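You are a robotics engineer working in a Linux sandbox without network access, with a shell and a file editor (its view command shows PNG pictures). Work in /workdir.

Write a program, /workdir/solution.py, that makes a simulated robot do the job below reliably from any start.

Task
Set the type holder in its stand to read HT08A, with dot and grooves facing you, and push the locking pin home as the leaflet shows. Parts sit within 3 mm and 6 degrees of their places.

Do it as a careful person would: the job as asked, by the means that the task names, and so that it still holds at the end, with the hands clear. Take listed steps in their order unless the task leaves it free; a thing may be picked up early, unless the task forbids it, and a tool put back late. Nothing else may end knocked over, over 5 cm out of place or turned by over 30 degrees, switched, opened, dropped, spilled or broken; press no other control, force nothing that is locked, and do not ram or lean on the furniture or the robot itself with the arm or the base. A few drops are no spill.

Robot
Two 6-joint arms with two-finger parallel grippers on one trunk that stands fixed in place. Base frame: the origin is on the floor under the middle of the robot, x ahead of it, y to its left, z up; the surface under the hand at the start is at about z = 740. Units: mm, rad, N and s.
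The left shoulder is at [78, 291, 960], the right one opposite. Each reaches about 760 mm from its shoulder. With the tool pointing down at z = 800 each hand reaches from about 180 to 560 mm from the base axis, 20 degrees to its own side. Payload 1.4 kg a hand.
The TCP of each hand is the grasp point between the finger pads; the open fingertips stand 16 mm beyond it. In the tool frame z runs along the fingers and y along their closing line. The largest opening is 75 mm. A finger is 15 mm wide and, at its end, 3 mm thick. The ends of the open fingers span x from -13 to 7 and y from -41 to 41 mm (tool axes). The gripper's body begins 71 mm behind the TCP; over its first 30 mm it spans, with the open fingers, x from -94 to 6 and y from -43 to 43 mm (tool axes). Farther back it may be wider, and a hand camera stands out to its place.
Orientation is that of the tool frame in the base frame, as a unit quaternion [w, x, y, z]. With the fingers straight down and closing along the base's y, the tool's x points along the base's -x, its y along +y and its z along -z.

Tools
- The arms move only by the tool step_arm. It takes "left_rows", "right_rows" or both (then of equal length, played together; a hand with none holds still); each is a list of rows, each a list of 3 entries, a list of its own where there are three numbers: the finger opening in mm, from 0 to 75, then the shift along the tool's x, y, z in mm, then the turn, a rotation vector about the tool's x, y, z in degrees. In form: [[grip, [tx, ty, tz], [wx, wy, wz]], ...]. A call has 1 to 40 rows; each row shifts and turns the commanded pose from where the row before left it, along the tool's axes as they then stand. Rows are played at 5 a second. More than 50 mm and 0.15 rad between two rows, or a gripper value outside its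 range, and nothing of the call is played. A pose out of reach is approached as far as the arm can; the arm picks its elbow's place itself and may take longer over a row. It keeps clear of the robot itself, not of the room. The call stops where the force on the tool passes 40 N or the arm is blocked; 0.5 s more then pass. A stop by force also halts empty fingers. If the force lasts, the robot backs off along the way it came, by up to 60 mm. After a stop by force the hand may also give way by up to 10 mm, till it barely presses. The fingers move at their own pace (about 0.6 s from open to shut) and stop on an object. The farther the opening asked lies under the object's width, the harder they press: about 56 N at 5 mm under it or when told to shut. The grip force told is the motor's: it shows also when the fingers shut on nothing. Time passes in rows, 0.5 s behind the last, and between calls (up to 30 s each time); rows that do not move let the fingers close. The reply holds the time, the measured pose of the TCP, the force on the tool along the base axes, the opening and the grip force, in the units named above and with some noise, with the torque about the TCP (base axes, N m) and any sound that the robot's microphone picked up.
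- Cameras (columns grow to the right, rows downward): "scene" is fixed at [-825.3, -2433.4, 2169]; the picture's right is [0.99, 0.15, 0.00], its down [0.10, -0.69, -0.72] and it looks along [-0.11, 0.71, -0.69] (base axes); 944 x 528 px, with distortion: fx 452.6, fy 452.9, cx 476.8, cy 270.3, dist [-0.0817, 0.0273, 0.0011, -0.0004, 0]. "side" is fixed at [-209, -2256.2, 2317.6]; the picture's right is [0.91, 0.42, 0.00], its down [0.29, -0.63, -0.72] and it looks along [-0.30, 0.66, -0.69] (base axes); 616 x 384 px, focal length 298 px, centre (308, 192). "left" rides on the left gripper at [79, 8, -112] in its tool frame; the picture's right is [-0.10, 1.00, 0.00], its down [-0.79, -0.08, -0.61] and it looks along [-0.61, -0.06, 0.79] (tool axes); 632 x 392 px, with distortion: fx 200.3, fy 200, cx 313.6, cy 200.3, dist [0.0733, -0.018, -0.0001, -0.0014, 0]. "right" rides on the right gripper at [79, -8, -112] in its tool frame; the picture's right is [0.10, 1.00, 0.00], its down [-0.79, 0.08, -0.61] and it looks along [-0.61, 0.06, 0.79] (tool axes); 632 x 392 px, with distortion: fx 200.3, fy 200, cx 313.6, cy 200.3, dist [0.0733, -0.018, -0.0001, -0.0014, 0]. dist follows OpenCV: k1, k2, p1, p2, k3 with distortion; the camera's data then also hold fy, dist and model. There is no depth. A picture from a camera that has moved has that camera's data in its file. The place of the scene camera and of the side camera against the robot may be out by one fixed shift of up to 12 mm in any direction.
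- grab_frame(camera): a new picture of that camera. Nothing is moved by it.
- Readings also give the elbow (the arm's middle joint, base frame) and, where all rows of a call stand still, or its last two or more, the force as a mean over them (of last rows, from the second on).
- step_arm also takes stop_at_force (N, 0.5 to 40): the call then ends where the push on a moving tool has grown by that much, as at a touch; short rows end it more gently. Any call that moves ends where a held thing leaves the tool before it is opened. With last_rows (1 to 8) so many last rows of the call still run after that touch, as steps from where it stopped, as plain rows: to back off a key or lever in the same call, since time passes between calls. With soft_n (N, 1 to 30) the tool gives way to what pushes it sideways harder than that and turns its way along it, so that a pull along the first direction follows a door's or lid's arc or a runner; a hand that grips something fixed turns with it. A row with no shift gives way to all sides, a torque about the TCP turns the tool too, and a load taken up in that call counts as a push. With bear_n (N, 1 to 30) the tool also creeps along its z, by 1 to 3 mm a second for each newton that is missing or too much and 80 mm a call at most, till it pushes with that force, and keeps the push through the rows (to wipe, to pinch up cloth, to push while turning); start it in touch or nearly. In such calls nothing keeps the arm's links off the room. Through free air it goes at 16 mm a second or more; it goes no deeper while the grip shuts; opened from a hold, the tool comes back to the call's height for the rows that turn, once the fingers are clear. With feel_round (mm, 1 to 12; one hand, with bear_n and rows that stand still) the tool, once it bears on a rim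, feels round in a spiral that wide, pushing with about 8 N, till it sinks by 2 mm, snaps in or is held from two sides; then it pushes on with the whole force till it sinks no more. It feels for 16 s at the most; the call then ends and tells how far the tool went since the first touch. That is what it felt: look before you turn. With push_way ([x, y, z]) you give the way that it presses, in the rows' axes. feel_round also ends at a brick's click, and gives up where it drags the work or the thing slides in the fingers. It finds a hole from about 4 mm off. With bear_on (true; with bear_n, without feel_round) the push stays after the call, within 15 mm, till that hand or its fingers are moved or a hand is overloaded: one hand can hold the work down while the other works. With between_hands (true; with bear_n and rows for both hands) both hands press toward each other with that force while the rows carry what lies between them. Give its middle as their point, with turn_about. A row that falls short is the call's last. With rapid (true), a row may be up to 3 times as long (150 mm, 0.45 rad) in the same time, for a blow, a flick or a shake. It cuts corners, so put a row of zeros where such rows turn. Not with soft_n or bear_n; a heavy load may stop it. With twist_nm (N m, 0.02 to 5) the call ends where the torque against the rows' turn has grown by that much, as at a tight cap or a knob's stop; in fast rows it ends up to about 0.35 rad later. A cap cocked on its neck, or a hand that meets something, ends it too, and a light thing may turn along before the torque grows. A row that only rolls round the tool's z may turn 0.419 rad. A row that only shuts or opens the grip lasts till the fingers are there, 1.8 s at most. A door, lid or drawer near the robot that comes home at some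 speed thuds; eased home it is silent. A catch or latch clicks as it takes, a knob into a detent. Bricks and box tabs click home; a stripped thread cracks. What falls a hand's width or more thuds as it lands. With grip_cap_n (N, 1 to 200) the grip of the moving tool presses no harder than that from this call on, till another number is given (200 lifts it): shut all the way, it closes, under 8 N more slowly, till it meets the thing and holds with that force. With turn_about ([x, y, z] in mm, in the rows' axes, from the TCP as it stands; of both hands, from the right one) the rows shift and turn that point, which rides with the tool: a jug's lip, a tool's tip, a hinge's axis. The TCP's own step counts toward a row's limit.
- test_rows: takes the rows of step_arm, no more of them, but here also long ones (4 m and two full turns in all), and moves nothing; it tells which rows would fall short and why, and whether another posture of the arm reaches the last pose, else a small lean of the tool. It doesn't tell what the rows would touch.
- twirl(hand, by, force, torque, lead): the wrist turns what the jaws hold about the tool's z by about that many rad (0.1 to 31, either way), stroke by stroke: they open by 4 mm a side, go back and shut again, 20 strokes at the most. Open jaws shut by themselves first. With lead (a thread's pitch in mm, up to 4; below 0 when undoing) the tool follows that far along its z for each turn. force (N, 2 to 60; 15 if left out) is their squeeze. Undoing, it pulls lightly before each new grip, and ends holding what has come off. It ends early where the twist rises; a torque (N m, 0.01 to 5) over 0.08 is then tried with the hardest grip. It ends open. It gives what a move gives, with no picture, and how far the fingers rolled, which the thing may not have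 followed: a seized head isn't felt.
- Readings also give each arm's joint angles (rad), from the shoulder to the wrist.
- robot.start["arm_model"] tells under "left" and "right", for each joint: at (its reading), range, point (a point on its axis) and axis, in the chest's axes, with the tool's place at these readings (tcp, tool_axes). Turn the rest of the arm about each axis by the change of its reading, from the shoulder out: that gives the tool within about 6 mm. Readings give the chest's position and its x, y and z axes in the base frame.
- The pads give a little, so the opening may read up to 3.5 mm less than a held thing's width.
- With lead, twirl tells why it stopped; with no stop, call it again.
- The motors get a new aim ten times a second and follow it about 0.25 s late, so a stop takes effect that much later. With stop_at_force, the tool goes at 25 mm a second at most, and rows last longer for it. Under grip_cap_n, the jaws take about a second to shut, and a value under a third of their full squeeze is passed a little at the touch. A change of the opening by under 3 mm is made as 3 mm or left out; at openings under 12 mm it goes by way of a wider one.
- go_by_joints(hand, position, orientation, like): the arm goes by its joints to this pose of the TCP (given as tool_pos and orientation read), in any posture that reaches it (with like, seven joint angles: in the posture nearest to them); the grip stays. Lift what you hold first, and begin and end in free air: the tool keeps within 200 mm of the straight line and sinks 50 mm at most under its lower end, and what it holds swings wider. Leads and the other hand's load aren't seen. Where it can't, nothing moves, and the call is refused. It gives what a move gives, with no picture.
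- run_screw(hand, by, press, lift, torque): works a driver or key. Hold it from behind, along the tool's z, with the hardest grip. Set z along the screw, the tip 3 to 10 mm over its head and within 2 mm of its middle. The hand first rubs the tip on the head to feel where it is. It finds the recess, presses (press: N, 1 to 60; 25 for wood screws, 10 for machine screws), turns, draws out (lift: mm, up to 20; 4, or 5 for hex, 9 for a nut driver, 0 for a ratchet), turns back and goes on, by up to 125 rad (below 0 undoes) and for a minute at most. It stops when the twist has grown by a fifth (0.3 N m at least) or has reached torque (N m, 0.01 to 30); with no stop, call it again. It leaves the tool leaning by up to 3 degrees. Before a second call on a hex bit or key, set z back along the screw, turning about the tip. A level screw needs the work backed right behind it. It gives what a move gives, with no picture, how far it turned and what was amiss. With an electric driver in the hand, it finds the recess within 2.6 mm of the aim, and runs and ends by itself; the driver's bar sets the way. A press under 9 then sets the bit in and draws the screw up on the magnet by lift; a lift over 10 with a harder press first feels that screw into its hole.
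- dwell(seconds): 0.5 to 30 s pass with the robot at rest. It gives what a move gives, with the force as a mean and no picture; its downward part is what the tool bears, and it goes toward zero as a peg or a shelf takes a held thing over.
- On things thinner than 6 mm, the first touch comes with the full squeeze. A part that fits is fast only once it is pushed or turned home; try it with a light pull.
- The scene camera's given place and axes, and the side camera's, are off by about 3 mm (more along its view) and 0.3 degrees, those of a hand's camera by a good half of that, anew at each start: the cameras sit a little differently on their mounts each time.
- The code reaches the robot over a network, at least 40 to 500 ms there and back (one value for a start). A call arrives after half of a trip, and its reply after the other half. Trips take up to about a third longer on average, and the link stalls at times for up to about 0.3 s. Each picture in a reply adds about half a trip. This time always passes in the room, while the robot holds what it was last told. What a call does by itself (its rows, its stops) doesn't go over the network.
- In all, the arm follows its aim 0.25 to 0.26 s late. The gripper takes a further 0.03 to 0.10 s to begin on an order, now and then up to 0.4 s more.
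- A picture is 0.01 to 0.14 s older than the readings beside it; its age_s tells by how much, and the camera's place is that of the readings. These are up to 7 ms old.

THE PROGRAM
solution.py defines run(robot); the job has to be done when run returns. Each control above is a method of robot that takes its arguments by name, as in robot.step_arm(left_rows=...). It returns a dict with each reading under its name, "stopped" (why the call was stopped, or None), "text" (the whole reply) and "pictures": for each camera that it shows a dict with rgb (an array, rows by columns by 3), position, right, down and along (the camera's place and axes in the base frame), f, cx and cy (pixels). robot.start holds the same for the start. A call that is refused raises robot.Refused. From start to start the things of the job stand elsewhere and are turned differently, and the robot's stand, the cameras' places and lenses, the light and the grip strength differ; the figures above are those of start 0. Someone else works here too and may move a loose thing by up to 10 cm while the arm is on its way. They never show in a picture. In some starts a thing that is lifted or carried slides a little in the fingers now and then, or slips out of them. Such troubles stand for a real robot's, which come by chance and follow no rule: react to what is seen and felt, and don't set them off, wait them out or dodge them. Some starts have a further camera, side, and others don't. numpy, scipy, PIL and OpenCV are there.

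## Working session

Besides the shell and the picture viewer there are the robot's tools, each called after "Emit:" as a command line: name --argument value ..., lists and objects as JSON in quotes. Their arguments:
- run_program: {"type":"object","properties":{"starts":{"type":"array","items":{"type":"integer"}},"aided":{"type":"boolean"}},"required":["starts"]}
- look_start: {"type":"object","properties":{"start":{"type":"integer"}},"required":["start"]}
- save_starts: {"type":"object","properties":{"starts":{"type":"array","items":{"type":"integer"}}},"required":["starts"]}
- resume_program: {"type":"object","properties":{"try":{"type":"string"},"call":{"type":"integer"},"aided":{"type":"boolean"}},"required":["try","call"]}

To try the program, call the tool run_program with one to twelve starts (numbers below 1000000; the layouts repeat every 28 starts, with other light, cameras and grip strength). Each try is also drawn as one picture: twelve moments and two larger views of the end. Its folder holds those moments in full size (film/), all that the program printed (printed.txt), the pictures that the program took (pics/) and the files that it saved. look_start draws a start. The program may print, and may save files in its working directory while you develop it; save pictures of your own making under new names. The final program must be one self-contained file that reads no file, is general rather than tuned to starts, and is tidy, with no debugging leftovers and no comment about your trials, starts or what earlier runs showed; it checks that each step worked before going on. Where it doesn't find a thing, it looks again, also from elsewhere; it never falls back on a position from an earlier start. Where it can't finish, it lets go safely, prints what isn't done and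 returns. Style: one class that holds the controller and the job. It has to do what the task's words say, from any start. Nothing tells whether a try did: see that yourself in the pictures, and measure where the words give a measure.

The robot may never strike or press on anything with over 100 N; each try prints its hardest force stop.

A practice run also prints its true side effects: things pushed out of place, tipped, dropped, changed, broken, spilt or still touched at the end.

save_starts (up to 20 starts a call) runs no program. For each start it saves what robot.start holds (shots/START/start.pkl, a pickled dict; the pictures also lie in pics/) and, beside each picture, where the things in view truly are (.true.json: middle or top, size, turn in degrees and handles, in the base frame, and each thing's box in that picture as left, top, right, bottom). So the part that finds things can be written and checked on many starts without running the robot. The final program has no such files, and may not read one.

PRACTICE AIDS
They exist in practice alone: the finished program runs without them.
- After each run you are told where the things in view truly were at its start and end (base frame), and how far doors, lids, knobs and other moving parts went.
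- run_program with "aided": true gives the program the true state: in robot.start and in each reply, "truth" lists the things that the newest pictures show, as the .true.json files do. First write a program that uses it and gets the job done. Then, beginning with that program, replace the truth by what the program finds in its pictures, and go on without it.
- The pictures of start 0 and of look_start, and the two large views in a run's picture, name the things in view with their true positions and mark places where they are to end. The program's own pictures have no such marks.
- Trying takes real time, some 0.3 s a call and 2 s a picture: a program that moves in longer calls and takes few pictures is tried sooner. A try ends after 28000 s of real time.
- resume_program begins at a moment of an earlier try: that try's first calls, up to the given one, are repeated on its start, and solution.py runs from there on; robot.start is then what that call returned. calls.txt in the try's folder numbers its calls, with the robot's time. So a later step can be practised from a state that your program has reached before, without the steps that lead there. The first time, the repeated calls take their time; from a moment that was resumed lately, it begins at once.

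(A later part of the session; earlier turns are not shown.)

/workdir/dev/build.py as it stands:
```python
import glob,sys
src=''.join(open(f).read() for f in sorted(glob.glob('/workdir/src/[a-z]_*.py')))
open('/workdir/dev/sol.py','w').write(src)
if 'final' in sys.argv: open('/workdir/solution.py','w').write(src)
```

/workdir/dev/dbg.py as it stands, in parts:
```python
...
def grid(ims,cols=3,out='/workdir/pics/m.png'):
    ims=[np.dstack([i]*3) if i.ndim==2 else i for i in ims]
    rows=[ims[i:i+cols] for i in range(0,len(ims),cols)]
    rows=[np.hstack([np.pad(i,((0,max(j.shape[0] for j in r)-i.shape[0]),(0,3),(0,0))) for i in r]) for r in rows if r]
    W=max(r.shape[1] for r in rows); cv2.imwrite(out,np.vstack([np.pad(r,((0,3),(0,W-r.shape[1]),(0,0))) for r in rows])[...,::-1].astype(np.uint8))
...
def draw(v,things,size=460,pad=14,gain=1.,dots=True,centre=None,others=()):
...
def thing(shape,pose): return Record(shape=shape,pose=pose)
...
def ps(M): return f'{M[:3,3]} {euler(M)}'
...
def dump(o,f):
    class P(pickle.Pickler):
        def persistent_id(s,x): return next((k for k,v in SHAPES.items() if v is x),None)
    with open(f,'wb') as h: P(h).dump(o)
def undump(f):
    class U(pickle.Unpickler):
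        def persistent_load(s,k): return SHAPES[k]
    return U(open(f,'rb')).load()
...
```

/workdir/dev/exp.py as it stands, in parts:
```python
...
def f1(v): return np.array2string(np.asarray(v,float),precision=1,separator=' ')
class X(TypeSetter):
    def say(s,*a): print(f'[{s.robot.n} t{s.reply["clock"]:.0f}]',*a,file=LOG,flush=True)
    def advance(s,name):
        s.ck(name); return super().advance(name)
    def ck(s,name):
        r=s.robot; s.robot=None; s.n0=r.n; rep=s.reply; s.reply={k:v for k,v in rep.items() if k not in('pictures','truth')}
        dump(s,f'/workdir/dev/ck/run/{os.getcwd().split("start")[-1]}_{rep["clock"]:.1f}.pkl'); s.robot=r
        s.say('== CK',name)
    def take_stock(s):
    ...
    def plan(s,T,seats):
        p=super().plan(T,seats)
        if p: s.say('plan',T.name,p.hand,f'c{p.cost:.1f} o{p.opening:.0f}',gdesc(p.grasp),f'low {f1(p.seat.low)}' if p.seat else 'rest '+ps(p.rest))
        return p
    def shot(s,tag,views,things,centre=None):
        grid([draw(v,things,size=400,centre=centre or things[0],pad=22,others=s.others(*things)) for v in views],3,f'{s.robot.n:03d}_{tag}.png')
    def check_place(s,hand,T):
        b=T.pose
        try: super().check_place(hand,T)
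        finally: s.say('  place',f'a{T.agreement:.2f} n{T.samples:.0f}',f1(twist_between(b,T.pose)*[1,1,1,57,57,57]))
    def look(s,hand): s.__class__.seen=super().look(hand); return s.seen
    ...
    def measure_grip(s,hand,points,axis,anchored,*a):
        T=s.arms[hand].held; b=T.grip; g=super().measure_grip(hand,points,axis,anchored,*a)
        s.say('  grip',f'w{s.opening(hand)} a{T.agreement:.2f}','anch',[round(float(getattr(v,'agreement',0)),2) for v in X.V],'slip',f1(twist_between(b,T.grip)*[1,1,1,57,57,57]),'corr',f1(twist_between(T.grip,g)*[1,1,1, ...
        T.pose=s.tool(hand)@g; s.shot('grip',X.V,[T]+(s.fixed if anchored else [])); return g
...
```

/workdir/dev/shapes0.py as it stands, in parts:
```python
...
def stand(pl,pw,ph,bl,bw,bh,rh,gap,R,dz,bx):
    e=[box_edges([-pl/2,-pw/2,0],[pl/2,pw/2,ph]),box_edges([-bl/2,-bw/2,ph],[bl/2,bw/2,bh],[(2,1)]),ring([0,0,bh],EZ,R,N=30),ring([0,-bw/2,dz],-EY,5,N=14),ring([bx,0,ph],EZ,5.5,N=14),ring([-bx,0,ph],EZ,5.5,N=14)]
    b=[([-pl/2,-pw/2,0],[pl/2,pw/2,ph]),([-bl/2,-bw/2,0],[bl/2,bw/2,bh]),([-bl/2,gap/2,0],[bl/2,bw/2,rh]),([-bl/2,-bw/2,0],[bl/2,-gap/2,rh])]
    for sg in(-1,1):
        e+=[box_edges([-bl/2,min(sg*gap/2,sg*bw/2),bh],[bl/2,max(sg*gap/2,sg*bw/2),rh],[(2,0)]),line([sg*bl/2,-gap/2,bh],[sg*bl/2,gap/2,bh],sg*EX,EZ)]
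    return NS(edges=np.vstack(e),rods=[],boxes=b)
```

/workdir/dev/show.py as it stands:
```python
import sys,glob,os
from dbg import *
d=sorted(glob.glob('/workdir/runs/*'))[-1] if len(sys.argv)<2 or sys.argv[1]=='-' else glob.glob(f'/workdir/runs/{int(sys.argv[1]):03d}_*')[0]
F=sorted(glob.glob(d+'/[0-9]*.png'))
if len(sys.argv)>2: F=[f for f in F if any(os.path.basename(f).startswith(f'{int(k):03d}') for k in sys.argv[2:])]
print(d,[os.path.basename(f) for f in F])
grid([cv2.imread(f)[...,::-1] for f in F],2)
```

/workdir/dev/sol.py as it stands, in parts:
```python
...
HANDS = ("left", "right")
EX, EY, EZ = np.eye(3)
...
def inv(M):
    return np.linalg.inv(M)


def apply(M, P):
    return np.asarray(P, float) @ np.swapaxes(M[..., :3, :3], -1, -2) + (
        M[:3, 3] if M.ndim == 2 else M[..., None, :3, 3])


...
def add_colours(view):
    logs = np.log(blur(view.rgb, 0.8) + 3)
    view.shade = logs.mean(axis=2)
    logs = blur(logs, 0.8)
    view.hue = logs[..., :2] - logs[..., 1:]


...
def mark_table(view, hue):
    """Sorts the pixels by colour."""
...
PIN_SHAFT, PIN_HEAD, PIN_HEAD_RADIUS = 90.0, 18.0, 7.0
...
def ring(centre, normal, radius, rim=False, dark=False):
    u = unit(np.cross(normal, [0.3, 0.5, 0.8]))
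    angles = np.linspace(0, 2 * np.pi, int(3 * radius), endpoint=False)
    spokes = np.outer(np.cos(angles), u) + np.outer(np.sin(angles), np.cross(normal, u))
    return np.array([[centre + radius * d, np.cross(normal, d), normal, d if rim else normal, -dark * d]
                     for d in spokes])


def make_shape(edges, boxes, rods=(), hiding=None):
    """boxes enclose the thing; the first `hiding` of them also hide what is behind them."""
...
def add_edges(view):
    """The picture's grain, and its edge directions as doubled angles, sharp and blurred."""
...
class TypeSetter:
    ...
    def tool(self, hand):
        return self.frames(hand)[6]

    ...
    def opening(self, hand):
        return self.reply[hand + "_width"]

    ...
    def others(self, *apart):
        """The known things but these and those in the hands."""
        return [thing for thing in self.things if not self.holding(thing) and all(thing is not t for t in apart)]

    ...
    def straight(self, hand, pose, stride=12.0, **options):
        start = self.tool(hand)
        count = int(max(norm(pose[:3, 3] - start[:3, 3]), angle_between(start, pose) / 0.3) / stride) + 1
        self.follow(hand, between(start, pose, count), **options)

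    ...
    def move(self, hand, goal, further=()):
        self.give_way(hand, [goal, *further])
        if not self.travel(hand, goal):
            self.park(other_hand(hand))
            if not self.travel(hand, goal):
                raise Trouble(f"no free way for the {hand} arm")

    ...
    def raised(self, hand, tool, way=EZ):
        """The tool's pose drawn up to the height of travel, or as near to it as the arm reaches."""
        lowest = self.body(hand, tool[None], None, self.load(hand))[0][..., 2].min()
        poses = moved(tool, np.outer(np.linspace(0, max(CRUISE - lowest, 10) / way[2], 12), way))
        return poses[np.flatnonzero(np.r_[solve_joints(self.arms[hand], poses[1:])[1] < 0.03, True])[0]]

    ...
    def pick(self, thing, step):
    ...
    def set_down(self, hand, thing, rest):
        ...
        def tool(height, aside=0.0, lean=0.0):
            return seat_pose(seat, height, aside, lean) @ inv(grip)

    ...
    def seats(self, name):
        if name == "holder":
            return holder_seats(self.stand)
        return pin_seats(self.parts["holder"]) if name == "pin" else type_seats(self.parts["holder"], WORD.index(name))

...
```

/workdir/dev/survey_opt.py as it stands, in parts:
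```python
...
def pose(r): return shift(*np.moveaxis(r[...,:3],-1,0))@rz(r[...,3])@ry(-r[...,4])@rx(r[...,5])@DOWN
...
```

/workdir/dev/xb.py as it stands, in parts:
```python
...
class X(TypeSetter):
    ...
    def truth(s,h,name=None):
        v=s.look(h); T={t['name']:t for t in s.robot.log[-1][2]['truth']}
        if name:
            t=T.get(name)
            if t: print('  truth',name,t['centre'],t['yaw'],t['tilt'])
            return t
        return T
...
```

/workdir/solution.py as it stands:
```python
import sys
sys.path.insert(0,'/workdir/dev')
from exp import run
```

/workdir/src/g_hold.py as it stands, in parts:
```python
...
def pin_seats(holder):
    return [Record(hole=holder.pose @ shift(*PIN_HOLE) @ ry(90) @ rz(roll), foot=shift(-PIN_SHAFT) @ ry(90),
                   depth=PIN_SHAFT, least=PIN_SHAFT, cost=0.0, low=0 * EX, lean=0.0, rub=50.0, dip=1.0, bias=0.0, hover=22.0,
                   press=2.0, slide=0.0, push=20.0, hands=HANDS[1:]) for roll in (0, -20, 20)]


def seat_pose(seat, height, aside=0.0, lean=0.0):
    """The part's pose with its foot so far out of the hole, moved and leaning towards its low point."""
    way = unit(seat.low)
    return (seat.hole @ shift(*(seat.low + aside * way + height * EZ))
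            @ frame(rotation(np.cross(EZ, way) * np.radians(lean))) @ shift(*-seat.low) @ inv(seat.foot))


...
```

Emit:
resume_program --try "034_start11" --call 315

```text
start 11: the program ran to its end; ended at 600 s after 12 calls; force stops 0; side effects: none; picture: runs/043_start11/film.png
truly, at the start (base frame, mm): type holder middle [246.0, 131.0, 773.0], turned -101.0 degrees; figure eight type middle [392.0, 35.0, 761.0], turned 123.0 degrees; letter a type middle [576.0, 87.0, 761.0], turned 143.0 degrees; letter h type middle [309.0, 288.0, 761.0], turned 126.0 degrees; figure zero type middle [441.0, 230.0, 761.0], turned -141.0 degrees; letter t type middle [549.0, 4.0, 761.0], turned -138.0 degrees; locking pin middle [281.0, -115.0, 745.0], turned -4.0 degrees; pin rest middle [350.0, -45.0, 752.0], turned -90.0 degrees; letter v type middle [317.0, 219.0, 767.0], turned -90.0 degrees; letter x type middle [317.0, 127.0, 767.0], turned -90.0 degrees; letter m type middle [363.0, 173.0, 767.0], turned -90.0 degrees; medium collet middle [315.0, -215.0, 760.0], turned -90.0 degrees; type block middle [340.0, 150.0, 748.0], turned -90.0 degrees; chuck body middle [405.0, -218.0, 779.0], turned -90.0 degrees; small collet middle [315.0, -280.0, 760.0], turned -90.0 degrees; chuck body middle [475.0, -218.0, 779.0], turned -90.0 degrees
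truly, at the end (base frame, mm): type holder middle [470.0, 100.0, 784.0], turned -90.0 degrees; figure eight type middle [469.0, 83.0, 818.0], turned -91.0 degrees; letter a type middle [469.0, 66.0, 818.0], turned -91.0 degrees; letter h type middle [470.0, 133.0, 818.0], turned -90.0 degrees; figure zero type middle [469.0, 100.0, 818.0], turned -91.0 degrees; letter t type middle [470.0, 117.0, 818.0], turned -90.0 degrees; locking pin middle [281.0, -115.0, 745.0], turned -4.0 degrees; holder block middle [500.0, 250.0, 759.0], turned -90.0 degrees; letter m type middle [363.0, 173.0, 767.0], turned -90.0 degrees; large collet middle [315.0, -345.0, 760.0], turned -90.0 degrees; knurled nut middle [320.0, -425.0, 752.0], turned -90.0 degrees; small collet middle [315.0, -280.0, 760.0], turned -90.0 degrees; type block middle [340.0, 150.0, 748.0], turned -90.0 degrees; leaflet middle [733.0, 212.0, 873.0], turned -81.0 degrees; letter x type middle [317.0, 127.0, 767.0], turned -90.0 degrees; medium collet middle [315.0, -215.0, 760.0], turned -90.0 degrees
```

```bash
cd /workdir; ./L | tail -9; python3 dev/show.py
```

```text
runs/043_start11
resume 579.1 /workdir/dev/ck/run/11_578.9.pkl
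[ 0.42  0.   -0.91] 0.2213248753073731
[ 0.42  0.   -0.91] 0.2213248753073731
[ 0.42  0.   -0.91] -0.25
[ 0.42  0.   -0.91] -0.25
[ 0.5   0.   -0.87] 0.13561398648229933
[ 0.5   0.   -0.87] 0.13561398648229933
[327 t600] end 7
/workdir/runs/043_start11 ['999_leaf.png']
```

View /workdir/pics/m.png

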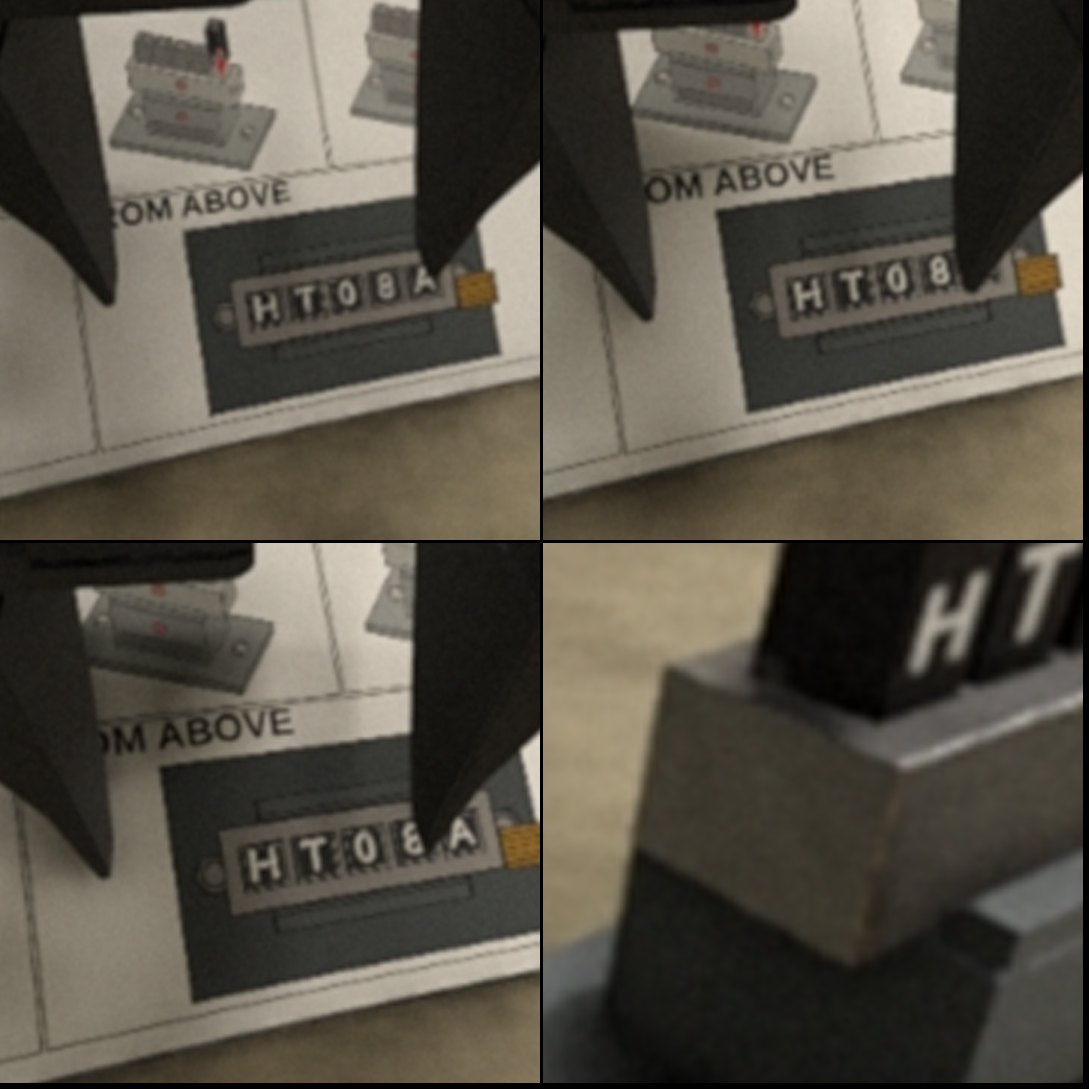

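```bash
cd /workdir; cat src/e_room.py; grep -n "def \|^[A-Z_]* *=" src/f_read.py src/b_cam.py src/a_geom.py | cut -c1-150
```

```text
# ---------------------------------------------------------------- what stands on the table

TALLEST = 835.0
LEAFLET_SLOPE = 1.8
CELL = 4.0
CORNER = np.array([140.0, -360.0, TABLE + 2])
GRID = (145, 215, 21)
VOXELS = (CORNER + CELL * lattice(*map(np.arange, GRID))).astype(np.float32)


def voxel_pixels(view):
    """The voxels that a view sees from near enough, and the number of the pixel of each."""
    if not hasattr(view, "voxels"):
        pose = view.pose.astype(np.float32)
        near = np.flatnonzero(norm(VOXELS - pose[:3, 3]) < 520)
        u, v = np.round(project(Record(lens=view.lens, pose=pose), VOXELS[near])).astype(np.int32).T
        inside = (u >= 0) & (u < view.lens.size[0]) & (v >= 0) & (v < view.lens.size[1])
        near, pixels = near[inside].astype(np.int32), (v * view.lens.size[0] + u)[inside]
        shown = view.clear.ravel()[pixels] > 0
        view.voxels = near[shown], pixels[shown]
    return view.voxels


def vote(views, known=()):
    """For each kind of pixel, in how many views each voxel lies on it."""
    votes = np.zeros((8, len(VOXELS)), np.uint8)
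    for view in views:
        voxels, pixels = voxel_pixels(view)
        kinds = np.where(silhouette(view, known, 2) & (view.kinds != BARE), KNOWN, view.kinds)
        votes[kinds.ravel()[pixels], voxels] += 1
    return votes.reshape((8,) + GRID).astype(np.float32)


def at_voxels(volume, P, order=0):
    index = np.moveaxis((P - CORNER) / CELL, -1, 0)
    return ndimage.map_coordinates(volume, index, order=order, mode="nearest")


def hull(votes):
    """The share of the views that don't see through each voxel, and the table's extent."""
    seen = votes.sum(axis=0)
    through = votes[BARE] + votes[WOOD] * (VOXELS[:, 2].reshape(GRID) > TABLE + 18) + 0.3 * votes[KNOWN]
    solid = 1 - through / (seen - 0.7 * votes[KNOWN] + 1e-3)
    bare = erode((votes[BARE][..., 0] > 0.5 * seen[..., 0]) | (votes[WOOD][..., 4] > 0.5 * seen[..., 4]), 3)
    labels = ndimage.label(bare)[0]
    bare = np.pad(labels == np.bincount(labels[labels > 0], minlength=2).argmax(), 20)
    closed = ndimage.distance_transform_edt(ndimage.distance_transform_edt(~bare) < 14) > 12
    return solid, ndimage.binary_fill_holes(closed)[20:-20, 20:-20]


def inside_things(things, margin):
    inside = np.zeros(len(VOXELS), bool)
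    for thing in things:
        near = np.flatnonzero(norm(VOXELS - thing.pose[:3, 3].astype(np.float32)) < thing.shape.radius + margin)
        inside[near] |= box_distance(apply(inv(thing.pose), VOXELS[near]), thing.shape.boxes) < margin
    return inside.reshape(GRID)


def map_room(views, things, stand):
    """What is in the way besides the known things: low clutter, the leaflets and the wall."""
    solid, extent = hull(vote(views, things))
    filled = (solid > 0.83) | inside_things(things, 0)
    layers = np.argmax(np.pad(np.cumsum(np.where(filled, 1, -1.5), axis=2), ((0, 0), (0, 0), (1, 0))), axis=2)
    x, y, _ = np.moveaxis(VOXELS.reshape(GRID + (3,))[..., 0, :], 2, 0)
    free = extent & (layers < 3)
    wall = np.median(np.max(y * free, axis=1)[free.any(axis=1)])
    front = np.median(x[free.argmax(axis=0), 0][free.any(axis=0)])
    before_table = (np.cumsum(free, axis=0) == 0) & (x < front + 25)
    layers[before_table | (y > wall - 12) | inside_things(things, 6).any(axis=2)] = 0
    unseen_top, behind_stand = layers == GRID[2], x > stand.pose[0, 3] + 90
    leaflets = 3 + LEAFLET_SLOPE * np.cumsum(unseen_top & behind_stand, axis=0)
    least = np.where(behind_stand & (y > stand.pose[1, 3] - 240), 0, GRID[2] + 3)
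    layers = np.where(unseen_top, np.maximum(leaflets, least), layers)
    layers = ndimage.grey_opening(layers, 2)
    distance = CELL * (ndimage.distance_transform_edt(np.arange(52) >= layers[..., None]) - 0.5)
    return Record(distance=distance.astype(np.float32), wall=wall, table=erode(extent & ~before_table, 3) > 0)


def room_distance(room, P):
    """The table, being flat and at a known height, counts as 3 mm lower."""
    return np.minimum(at_voxels(room.distance, P, 1), np.minimum(P[..., 2] - TABLE + 3, room.wall - P[..., 1]))


# ---------------------------------------------------------------- searching for the parts

def edge_score(edges, poses, views, level):
    """How well the edges lie on those of the pictures at each pose."""
    poses, edges = poses.astype(np.float32), edges.astype(np.float32)
    total, count = np.zeros(len(poses)), np.zeros(len(poses))
    for view in views:
        near = np.flatnonzero(lookup(view.clear, project(view, poses[:, :3, 3]))
                              * (norm(poses[:, :3, 3] - view.pose[:3, 3]) < 450))
        if len(near):
            seen = inv(view.pose).astype(np.float32) @ poses[near]
            uv = to_pixels(view.lens, apply(seen, edges[:, 0]))
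            along = doubled(to_pixels(view.lens, apply(seen, edges[:, 0] + edges[:, 1])) - uv)
            shown = facing(edges, -np.einsum("nji,nj->ni", seen[:, :3, :3], seen[:, :3, 3])) * lookup(view.clear, uv)
            total[near] += np.sum(np.sum(sample(view.fields[level], uv) * along, axis=2) * shown, axis=1)
            count[near] += shown.sum(axis=1)
    return total / (count + 0.4 * len(edges))


def distinct(poses, scores, count, reach, gap):
    """The best poses that differ by gap at the points in reach."""
    order = np.argsort(-scores)[:200 * count]
    marks, kept = apply(poses[order], reach).reshape(len(order), -1), []
    open_ = np.ones(len(order), bool)
    while open_.any() and len(kept) < count:
        kept.append(open_.argmax())
        open_ &= norm(marks - marks[kept[-1]]) > gap
    return poses[order[kept]]


def climb(edges, poses, views, rounds, turning=(1, 1, 1), tries=40):
    """Shakes each pose towards a better score, by (mm, degrees, blur level) a round."""
    random = np.random.default_rng(0)
    for move, degrees, level in rounds:
        x = random.normal(size=(len(poses), tries, 6)) * np.r_[[move] * 3, np.radians(degrees) * np.array(turning)]
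        x[:, 0] = 0
        shaken = np.repeat(poses[:, None], tries, axis=1)
        shaken[..., :3, 3] += x[..., :3]
        shaken[..., :3, :3] = (Rotation.from_rotvec(x[..., 3:].reshape(-1, 3)).as_matrix()
                               .reshape(x.shape[:2] + (3, 3)) @ shaken[..., :3, :3])
        scores = edge_score(edges, shaken.reshape(-1, 4, 4), views, level).reshape(-1, tries)
        poses = shaken[np.arange(len(poses)), scores.argmax(axis=1)]
    return poses, scores.max(axis=1)


def pointing(step, lowest=0, highest=90):
    """Frames whose x axes cover a band of the sphere, with their y axes level."""
    return np.concatenate([rz(np.linspace(0, 360, max(1, round(360 * np.cos(np.radians(up)) / step)), endpoint=False))
                           @ ry(-up) for up in np.arange(lowest, highest + 1, step)])


def views_of(views, point, reach=450):
    return [view for view in views
            if norm(view.pose[:3, 3] - point) < reach and lookup(view.clear, project(view, point[None]))[0]]


def sunk(thing, others):
    """How deep a thing's pose puts it into the table or into other things."""
    P = apply(thing.pose, thing.shape.skin)
    return max([TABLE - P[:, 2].min()] + [-box_distance(apply(inv(o.pose), P), o.shape.boxes).min() for o in others])


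def best_fit(shape, poses, views, prior=LOOSE, others=()):
    fits = [refit(Record(shape=shape, pose=pose), views_of(views, pose[:3, 3]), prior, others=others,
                  reaches=(3, 2, 2, 1.5, 1.5)) for pose in poses]
    for thing in fits:
        thing.agreement -= 0.04 * max(sunk(thing, others) - 3.5, 0)
    return max(fits, key=lambda thing: (thing.agreement - 0.33) * np.sqrt(thing.samples), default=None)


def find_fixture(shape, views, solid, extent, turn, others=()):
    """Finds a thing that stands on the table, turned by up to so many degrees from facing the robot."""
    low, high = max(shape.boxes, key=lambda box: box[1, 2] * np.prod(box[1] - box[0]))
    inner = (low + high) / 2 + (high - low) * lattice((-0.35, 0, 0.35), (-0.3, 0.3), (-0.2, 0.25))
    places = shift(*VOXELS.reshape(GRID + (3,))[extent, 0, :2].T, TABLE) @ rz(-90)
    places = places[np.sum(at_voxels(solid * ~inside_things(others, 0), apply(places, inner)) < 0.6, axis=1) < 2]
    if not len(places):
        return None
    poses = (places[:, None] @ rz(np.arange(-turn, turn + 1, 5))).reshape(-1, 4, 4)
    poses = distinct(poses, edge_score(shape.edges[::6], poses, views, 1), 8, np.zeros((1, 3)), 10)
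    poses, scores = climb(shape.edges[::2], poses, views, [(1.5, 2, 1), (1, 1, 0), (0.5, 0.5, 0)], (0, 0, 1))
    return best_fit(shape, poses[np.argsort(-scores)[:3]], views, spread(3, (0.2, 0.2, 5)), others)


def line_field(views, where):
    """For each voxel a matrix T, such that d T d tells how well the views show an edge along d."""
    field, count = np.zeros((len(VOXELS), 3, 3), np.float32), np.full(len(VOXELS), 1, np.float32)
    for view in views:
        voxels = voxel_pixels(view)[0]
        voxels = voxels[where.ravel()[voxels]]
        uv = project(view, VOXELS[voxels])
        J = np.stack([project(view, VOXELS[voxels] + d) - uv for d in np.eye(3)], axis=2)
        J /= norm(J.reshape(-1, 6))[:, None, None] / np.sqrt(2) + 1e-6
        c, s = sample(view.fields[1], uv).T
        field[voxels] += np.swapaxes(J, 1, 2) @ np.moveaxis([[c, s], [s, -c]], 2, 0) @ J
        count[voxels] += 1
    return field.reshape(-1, 9) / count[:, None]


def voxel_steps(P):
    return np.round(P / CELL).astype(int) @ [GRID[1] * GRID[2], GRID[2], 1]


def red_dot(pose, views, others):
    """Evidence that the holder's dot is where this pose has it; below 0 if it is seen not to be."""
    dot, evidence = apply(pose, lattice((-2, 2), [-13.5], (-13, -9))), 0.0
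    for view in views:
        toward = view.pose[:3, 3] - dot[0]
        weight = np.clip(-2 * unit(toward) @ pose[:3, 1] - 0.3, 0, 1) * in_sight(view, dot, others).all()
        warm = sample(view.hue[..., 0], project(view, np.vstack([dot, dot + 14 * pose[:3, 0], dot - 14 * pose[:3, 0]])))
        evidence += weight * (norm(toward) < 450) * np.clip(4 * (warm[:4].mean() - np.median(warm[4:])) - 0.8, -0.5, 1)
    return evidence


def turn_to_dot(holder, views, others):
    poses = [holder.pose, holder.pose @ rz(180)]
    evidence = [red_dot(pose, views, others) for pose in poses]
    holder.pose, holder.sure = poses[np.argmax(evidence)], abs(evidence[0] - evidence[1]) > 0.45
    return holder


def find_holder(views, solid, extent, others):
    solid = np.clip((solid - 0.5) / 0.3, 0, 1) * ~inside_things(others, 1) * extent[..., None]
    core = ndimage.uniform_filter(solid, 5)
    field = line_field(views, ndimage.maximum_filter(core, 9) > 0.5)
    core = core.ravel()
    centres = np.flatnonzero((core > 0.55) & (VOXELS[:, 2] > TABLE + 11) & (VOXELS[:, 2] < TABLE + 68))
    rolls, rails = rx(np.arange(0, 90, 15)), lattice(np.linspace(-40, 40, 7), (-13.5, 13.5), (-13.5, 13.5))
    poses, merits = [np.zeros((0, 4, 4))], []
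    for axis in pointing(7):
        d = axis[:3, 0]
        full = centres[(np.abs(VOXELS[centres, 2] - TABLE - 45) < 41 - 40 * d[2]) | (d[2] > 0.9)]
        full = full[core.take(full[:, None] + voxel_steps(np.outer((-34, -17, 17, 34), d)), mode="clip").min(axis=1) > 0.5]
        lines = field @ np.outer(d, d).ravel().astype(np.float32)
        merit = lines.take(full[:, None, None] + voxel_steps(apply(axis @ rolls, rails)), mode="clip").mean(axis=2)
        order = np.argsort(-merit.max(axis=1))
        best = order[np.unique(np.round(VOXELS[full[order], :2] / 24) @ [100, 1], return_index=True)[1]]
        poses.append(shift(*VOXELS[full[best]].T) @ axis @ rolls[merit[best].argmax(axis=1)])
        merits += list(merit[best].max(axis=1))
    if not merits:
        return None
    poses, merits = np.concatenate(poses), np.array(merits)
    cells = np.round(poses[:, :2, 3] / 60) @ [100, 1]
    poses = np.concatenate([distinct(poses[cells == cell], merits[cells == cell], 4, np.outer((-40, 40), EX), 16)
                            for cell in np.unique(cells) if merits[cells == cell].max() > 0.45 * merits.max()])
    prism = box_edges(-HEAD_HALF, HEAD_HALF, gap=13)
    poses, scores = climb(prism, poses, views, [(2, 4, 1), (1.5, 3, 1), (1, 2, 1), (1, 2, 0), (0.6, 1, 0)])
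    poses = distinct(poses, scores, 20, np.outer((-40, 40), EX), 6)
    poses = (poses[:, None] @ rx(np.arange(0, 360, 90)) @ shift(z=13.5)).reshape(-1, 4, 4)
    poses = poses[apply(poses, HOLDER.skin)[..., 2].min(axis=1) > TABLE - 9]
    poses = poses[np.argsort(-edge_score(HOLDER.edges, poses, views, 0))[:8]]
    poses, scores = climb(HOLDER.edges[::2], poses, views, [(1.5, 1.5, 0), (0.7, 0.7, 0)])
    return turn_to_dot(best_fit(HOLDER, poses[np.argsort(-scores)[:5]], views, others=others), views, others)


def find_pin(views, votes, extent, others):
    brass = ndimage.gaussian_filter(votes[BRASS] / (votes.sum(axis=0) + 1), 0.7) * extent[..., None]
    brass[inside_things(others, 2)] = 0
    found = []
    for _ in range(3):
        if brass.max() < 0.12:
            break
        head = VOXELS[brass.argmax()]
        brass[(norm(VOXELS - head) < 25).reshape(GRID)] = 0
        poses = shift(*head) @ pointing(3, -30, 30) @ shift(-PIN_HEAD / 2)
        rod = edge((-84, 0, 0), (-1, 0, 0), EZ, -EZ, gap=5)
        poses = poses[apply(poses, rod[:1, 0])[:, 0, 2] > TABLE - 4]
        poses = distinct(poses, edge_score(rod, poses, views, 1), 3, rod[:1, 0], 12)
        poses, _ = climb(rod, poses, views, [(1.5, 1.5, 1), (1, 1, 1)])
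        found.append(best_fit(PIN, poses, views, others=others))
        found[-1].sure = True
    return max(found, key=lambda thing: thing.agreement, default=None)
src/f_read.py:5:WORD = "HT08A"
src/f_read.py:6:READABLE = 18
src/f_read.py:7:PEN = 1.05  # half the width of a stroke
src/f_read.py:10:def oval(y, wide, high):
src/f_read.py:15:STROKES = {"H": [[(-3.2, -4.4), (-3.2, 4.4)], [(3.2, -4.4), (3.2, 4.4)], [(-3.2, 0), (3.2, 0)]],
src/f_read.py:23:LETTERS = "".join(STROKES)
src/f_read.py:24:TYPE_TURNS = (rx((0, 180))[:, None] @ rz((0, 90, 180, 270))).reshape(-1, 4, 4)
src/f_read.py:25:LETTER_FACES = (shift(z=21.5), shift(0, -7, 8) @ rx(90))
src/f_read.py:26:FACE = lattice(*[np.arange(-12, 12) + 0.5] * 2, [0]).reshape(24, 24, 3) * 0.8
src/f_read.py:29:def segments(letter):
src/f_read.py:33:def ink_distance(letter, P):
src/f_read.py:37:def letter_edges(letter):
src/f_read.py:49:def face_patterns():
src/f_read.py:56:PATTERNS = face_patterns()
src/f_read.py:57:LETTERED = {letter: make_shape([TYPE.edges, letter_edges(letter)], TYPE.boxes) for letter in LETTERS}
src/f_read.py:60:def detailed(thing):
src/f_read.py:65:def read_face(view, face, others):
src/f_read.py:87:def read_type(thing, views, others=()):
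src/f_read.py:98:def type_poses(seed, black, views):
src/f_read.py:121:def find_types(views, votes, region, others, tries=26):
src/f_read.py:142:def merit(thing):
src/f_read.py:146:def overlap(thing, other):
src/b_cam.py:5:def camera_pose(picture):
src/b_cam.py:9:def lens_of(picture):
src/b_cam.py:15:def distort(lens, x, y):
src/b_cam.py:23:def to_pixels(lens, Q):
src/b_cam.py:32:def project(view, P):
src/b_cam.py:36:def to_rays(lens, uv):
src/b_cam.py:44:def rays(view, uv):
src/b_cam.py:48:def at_height(view, uv, z):
src/b_cam.py:53:def sample(image, uv, how=cv2.INTER_LINEAR):
src/b_cam.py:62:def lookup(mask, uv):
src/b_cam.py:66:def blur(image, sigma):
src/b_cam.py:70:def erode(mask, size):
src/b_cam.py:74:def dilate(mask, size):
src/b_cam.py:78:def peak_offset(before, peak, after):
src/b_cam.py:85:ERROR_SPREAD = np.r_[np.radians([2.0] * 6), [1.2] * 3, np.radians([0.2] * 3),
src/b_cam.py:87:JOINT_SCATTER = np.radians([0.06, 0.06, 0.06, 0.12, 0.12, 0.12])
src/b_cam.py:90:def joint_error(arm, load, lag):
src/b_cam.py:94:def true_mount(arm):
src/b_cam.py:98:def place_view(arm, view):
src/b_cam.py:108:def match_table(views, reach, cell, step, half=16):
src/b_cam.py:113:    def flattened(view):
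src/b_cam.py:142:def adjust_errors(arms, views, matches, sigma):
src/b_cam.py:155:        def landing(index, ray):
src/a_geom.py:11:TABLE = 740.0
src/a_geom.py:12:SHOULDER_Z = 960.0
src/a_geom.py:13:HANDS = ("left", "right")
src/a_geom.py:19:def unit(v):
src/a_geom.py:24:def norm(v):
src/a_geom.py:28:def shift(x=0.0, y=0.0, z=0.0):
src/a_geom.py:35:def spin(axis, angle):
src/a_geom.py:46:def rx(degrees):
src/a_geom.py:50:def ry(degrees):
src/a_geom.py:54:def rz(degrees):
src/a_geom.py:58:def frame(R, p=(0, 0, 0)):
src/a_geom.py:64:def axes_frame(axes, p):
src/a_geom.py:69:def rotation(vector):
src/a_geom.py:73:def rotation_vector(R):
src/a_geom.py:77:def angle_between(A, B):
src/a_geom.py:83:def inv(M):
src/a_geom.py:87:def apply(M, P):
src/a_geom.py:92:def twisted(M, x):
src/a_geom.py:97:def twist_between(A, B):
src/a_geom.py:101:def between(A, B, count):
src/a_geom.py:106:def leaning(x, y, z, yaw=0, forward=0, sideways=0):
src/a_geom.py:111:def lattice(*ranges):
src/a_geom.py:115:def skew(w):
src/a_geom.py:121:JOINT_AXES = (2, 1, 1, 1, 0, 2)
src/a_geom.py:124:def arm_geometry(model):
src/a_geom.py:142:def link_frames(arm, q):
src/a_geom.py:151:def tool_pose(arm, q):
src/a_geom.py:155:def joint_axes(frames):
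src/a_geom.py:159:def jacobian(frames, point):
src/a_geom.py:164:def solve_joints(arm, M):
src/a_geom.py:183:def gravity_load(frames):
src/a_geom.py:193:def read_pose(reply, hand):
```

```bash
cd /workdir; python3 - <<'E'
p='dev/exp.py'; s=open(p).read()
s=s.replace('''    def shot(s,tag,views,things,centre=None):
''','''    def shot(s,tag,views,things,centre=None):
        if KEEP: dump(Record(views=[Record(**{k:x for k,x in v.__dict__.items() if k in('pose','lens','rgb','clear','hand')}) for v in views],things=things,others=s.others(*things),truth=s.robot.T.get(things[0].name),before=X.before,hue={h:a.hue for h,a in s.arms.items()},tools={h:s.tool(h) for h in HANDS},stand=s.stand.pose),f'{s.robot.n:03d}_{tag}.pkl')
''')
s=s.replace('''        b=T.pose
        try: super().check_place(hand,T)
        finally: s.say(''','''        X.before=b=T.pose
        try: super().check_place(hand,T)
        finally: s.shot('place',[X.seen],[T]); s.say(''')
s=s.replace("T=s.arms[hand].held; b=T.grip; g=","T=s.arms[hand].held; b=T.grip; X.before=T.pose; g=")
s=s.replace("class X(TypeSetter):","KEEP=True\nclass X(TypeSetter):\n    before=None")
open(p,'w').write(s)
p='src/g_hold.py'; s=open(p).read()
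s=s.replace("depth=PIN_SHAFT, least=PIN_SHAFT","depth=88.0, least=88.0")
open(p,'w').write(s)
E
python3 dev/build.py
cat > dev/todo.py <<'E'
T=j.parts['pin']; seats=j.seats('pin')
while True:
    st=j.plan(T,seats); j.pick(T,st); hand=st.hand; seat=st.seat
    if seat: break
    j.set_down(hand,T,st.rest)
axis,mouth,grip=seat.hole[:3,2],seat.hole[:3,3],T.grip
print('w',j.opening(hand),ps(seat.hole))
j.move(hand,j.raised(hand,seat_pose(seat,seat.hover)@inv(grip)))
for h in (seat.hover,6):
    j.straight(hand,seat_pose(seat,h)@inv(grip),8); grip=j.measure_grip(hand,[mouth+2*axis,apply(T.pose@seat.foot,-EZ)],axis,True,h==seat.hover)
j.g=grip; j.st=st; j.ck('pinheld')
E
```

```text
(no output)
```

Emit:
resume_program --try "034_start11" --call 315 --aided true

```text
start 11: the program ran to its end; ended at 697 s after 70 calls; force stops 0; side effects: type pin is still touched; picture: runs/044_start11/film.png
truly, at the start (base frame, mm): type holder middle [246.0, 131.0, 773.0], turned -101.0 degrees; figure eight type middle [392.0, 35.0, 761.0], turned 123.0 degrees; letter a type middle [576.0, 87.0, 761.0], turned 143.0 degrees; letter h type middle [309.0, 288.0, 761.0], turned 126.0 degrees; figure zero type middle [441.0, 230.0, 761.0], turned -141.0 degrees; letter t type middle [549.0, 4.0, 761.0], turned -138.0 degrees; locking pin middle [281.0, -115.0, 745.0], turned -4.0 degrees; pin rest middle [350.0, -45.0, 752.0], turned -90.0 degrees; letter v type middle [317.0, 219.0, 767.0], turned -90.0 degrees; letter x type middle [317.0, 127.0, 767.0], turned -90.0 degrees; letter m type middle [363.0, 173.0, 767.0], turned -90.0 degrees; medium collet middle [315.0, -215.0, 760.0], turned -90.0 degrees; type block middle [340.0, 150.0, 748.0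], turned -90.0 degrees; chuck body middle [405.0, -218.0, 779.0], turned -90.0 degrees; small collet middle [315.0, -280.0, 760.0], turned -90.0 degrees; chuck body middle [475.0, -218.0, 779.0], turned -90.0 degrees
truly, at the end (base frame, mm): type holder middle [470.0, 100.0, 784.0], turned -90.0 degrees; figure eight type middle [469.0, 83.0, 818.0], turned -91.0 degrees; letter a type middle [469.0, 66.0, 818.0], turned -91.0 degrees; letter h type middle [470.0, 133.0, 818.0], turned -90.0 degrees; figure zero type middle [469.0, 100.0, 818.0], turned -91.0 degrees; locking pin middle [461.0, -12.0, 807.0], turned -90.0 degrees; letter m type middle [363.0, 173.0, 767.0], turned -90.0 degrees; letter x type middle [317.0, 127.0, 767.0], turned -90.0 degrees; type block middle [340.0, 150.0, 748.0], turned -90.0 degrees; pin rest middle [350.0, -45.0, 752.0], turned -90.0 degrees; letter v type middle [317.0, 219.0, 767.0], turned -90.0 degrees; chuck body middle [475.0, -218.0, 779.0], turned -90.0 degrees; chuck block middle [475.0, -218.0, 755.0], turned -90.0 degrees; chuck body middle [405.0, -218.0, 779.0], turned -90.0 degrees; chuck body middle [545.0, -218.0, 779.0], turned -90.0 degrees; holder block middle [500.0, 250.0, 759.0], turned -90.0 degrees
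```

```bash
cd /workdir; ./L | tail -19; cat > dev/shots.py <<'E'
from dbg import *
def shots(run,pat='*'):
    out=[]
    for f in sorted(glob.glob(f'/workdir/runs/{run:03d}_*/[0-9]*_{pat}.pkl')):
        if 'oneview' in f: continue
        r=undump(f); r.name=os.path.basename(f)[:-4]
        for v in r.views: add_colours(v); add_edges(v); mark_table(v,r.hue[v.hand])
        out.append(r)
    return out
E
cat > dev/tmp5.py <<'E'
from shots import *
ims=[]
H=lambda T:thing(make_shape([ring(0*EX,EX,7)],[((-25,-9,-9),(18,9,9))]),T.pose)
for r in shots(44):
    T=r.things[0]; print(r.name,apply(T.pose,[-36,0,0]),r.truth and (r.truth['centre'],r.truth['yaw']))
    for v in r.views: ims.append(draw(v,[T],size=270,centre=H(T),pad=6))
grid(ims,5)
E
cd dev; python3 tmp5.py
```

```text
runs/044_start11
resume 579.1 /workdir/dev/ck/run/11_578.9.pkl
[315 t579] plan pin left c35.2 o30 [6. 0. 4.] x[-1.  0.  0.] z[-0.  0. -1.] rest [380.   348.02 747.66] [  0.   -2.9 -90. ]
[319 t590]   place a0.48 n105 [-1.3  0.1  0.  -0.   0.   0.9]
[321 t592]   place a0.45 n105 [-1.8  0.3 -0.   0.   0.   0. ]
[328 t606]   ONE VIEW
[328 t606]   grip w12.2 a0.57 anch [0.0] slip [-4.  -0.2  4.6  0.  -3.6 -0.7] corr [-0.7 -0.1  0.1  0.   0.2  0.1]
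[338 t619] plan pin left c24.1 o30 [12. -0.  2.] x[ 0.9 -0.  -0.5] z[-0.5  0.  -0.9] rest [528.02 -60.   747.66] [  0.   -2.9 180. ]
[340 t628]   place a0.48 n102 [-0.9  2.5  0.1 -0.1  0.  -0.4]
[342 t630]   place a0.43 n99 [-0.8  1.4 -0.1 -0.1  0.  -0.1]
[352 t648]   grip w12.2 a0.49 anch [0.0, 0.0] slip [-2.4 -0.3  4.3 -0.1 -1.  -0.2] corr [ 0.2  0.1 -0.3 -0.1  0.   0.1]
[362 t662] plan pin right c8.2 o30 [12. -0.  2.] x[ 0.9 -0.  -0.5] z[-0.5  0.  -0.9] low [0. 0. 0.]
[366 t671]   place a0.53 n102 [ 0.8  0.5 -0.  -0.   0.  -0.9]
[368 t673]   place a0.50 n100 [-0.9  2.3 -0.1  0.   0.   0.1]
w 12.2 [456.75  52.16 806.68] [ 17.52  89.73 -73.01]
[382 t695]   grip w12.2 a0.73 anch [0.67, 0.55] slip [ 0.9  0.3  6.1 -0.2  0.5 -0.3] corr [-0.1 -0.3 -2.9  0.5  0.1  0.1]
[385 t696]   grip w12.2 a0.62 anch [0.62, 0.54] slip [-0.1  0.1  0.2  0.  -0.6  0. ] corr [ 0.6 -1.1 -2.6  0.5  0.   0.2]
[385 t696] == CK pinheld
[385 t696] end 43
319_place [ 274.3  -116.16  744.01] ([281.0, -115.0, 745.0], -4.0)
321_place [ 272.53 -115.91  744.02] ([281.0, -115.0, 745.0], -4.0)
328_grip [377.49 379.29 764.76] ([383.0, 382.0, 773.0], -90.0)
340_place [379.36 386.5  745.85] ([384.0, 387.0, 745.0], -90.0)
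342_place [378.63 387.89 745.73] ([384.0, 387.0, 745.0], -90.0)
352_grip [565.81 -58.95 765.28] ([567.0, -58.0, 766.0], 179.0)
366_place [564.73 -60.05 745.78] ([565.0, -57.0, 745.0], 179.0)
368_place [563.87 -57.71 745.64] ([565.0, -57.0, 745.0], 179.0)
382_grip [455.07 -23.24 805.05] ([460.0, -27.0, 806.0], -90.0)
385_grip [455.87  -8.38 806.26] ([461.0, -12.0, 807.0], -90.0)
```

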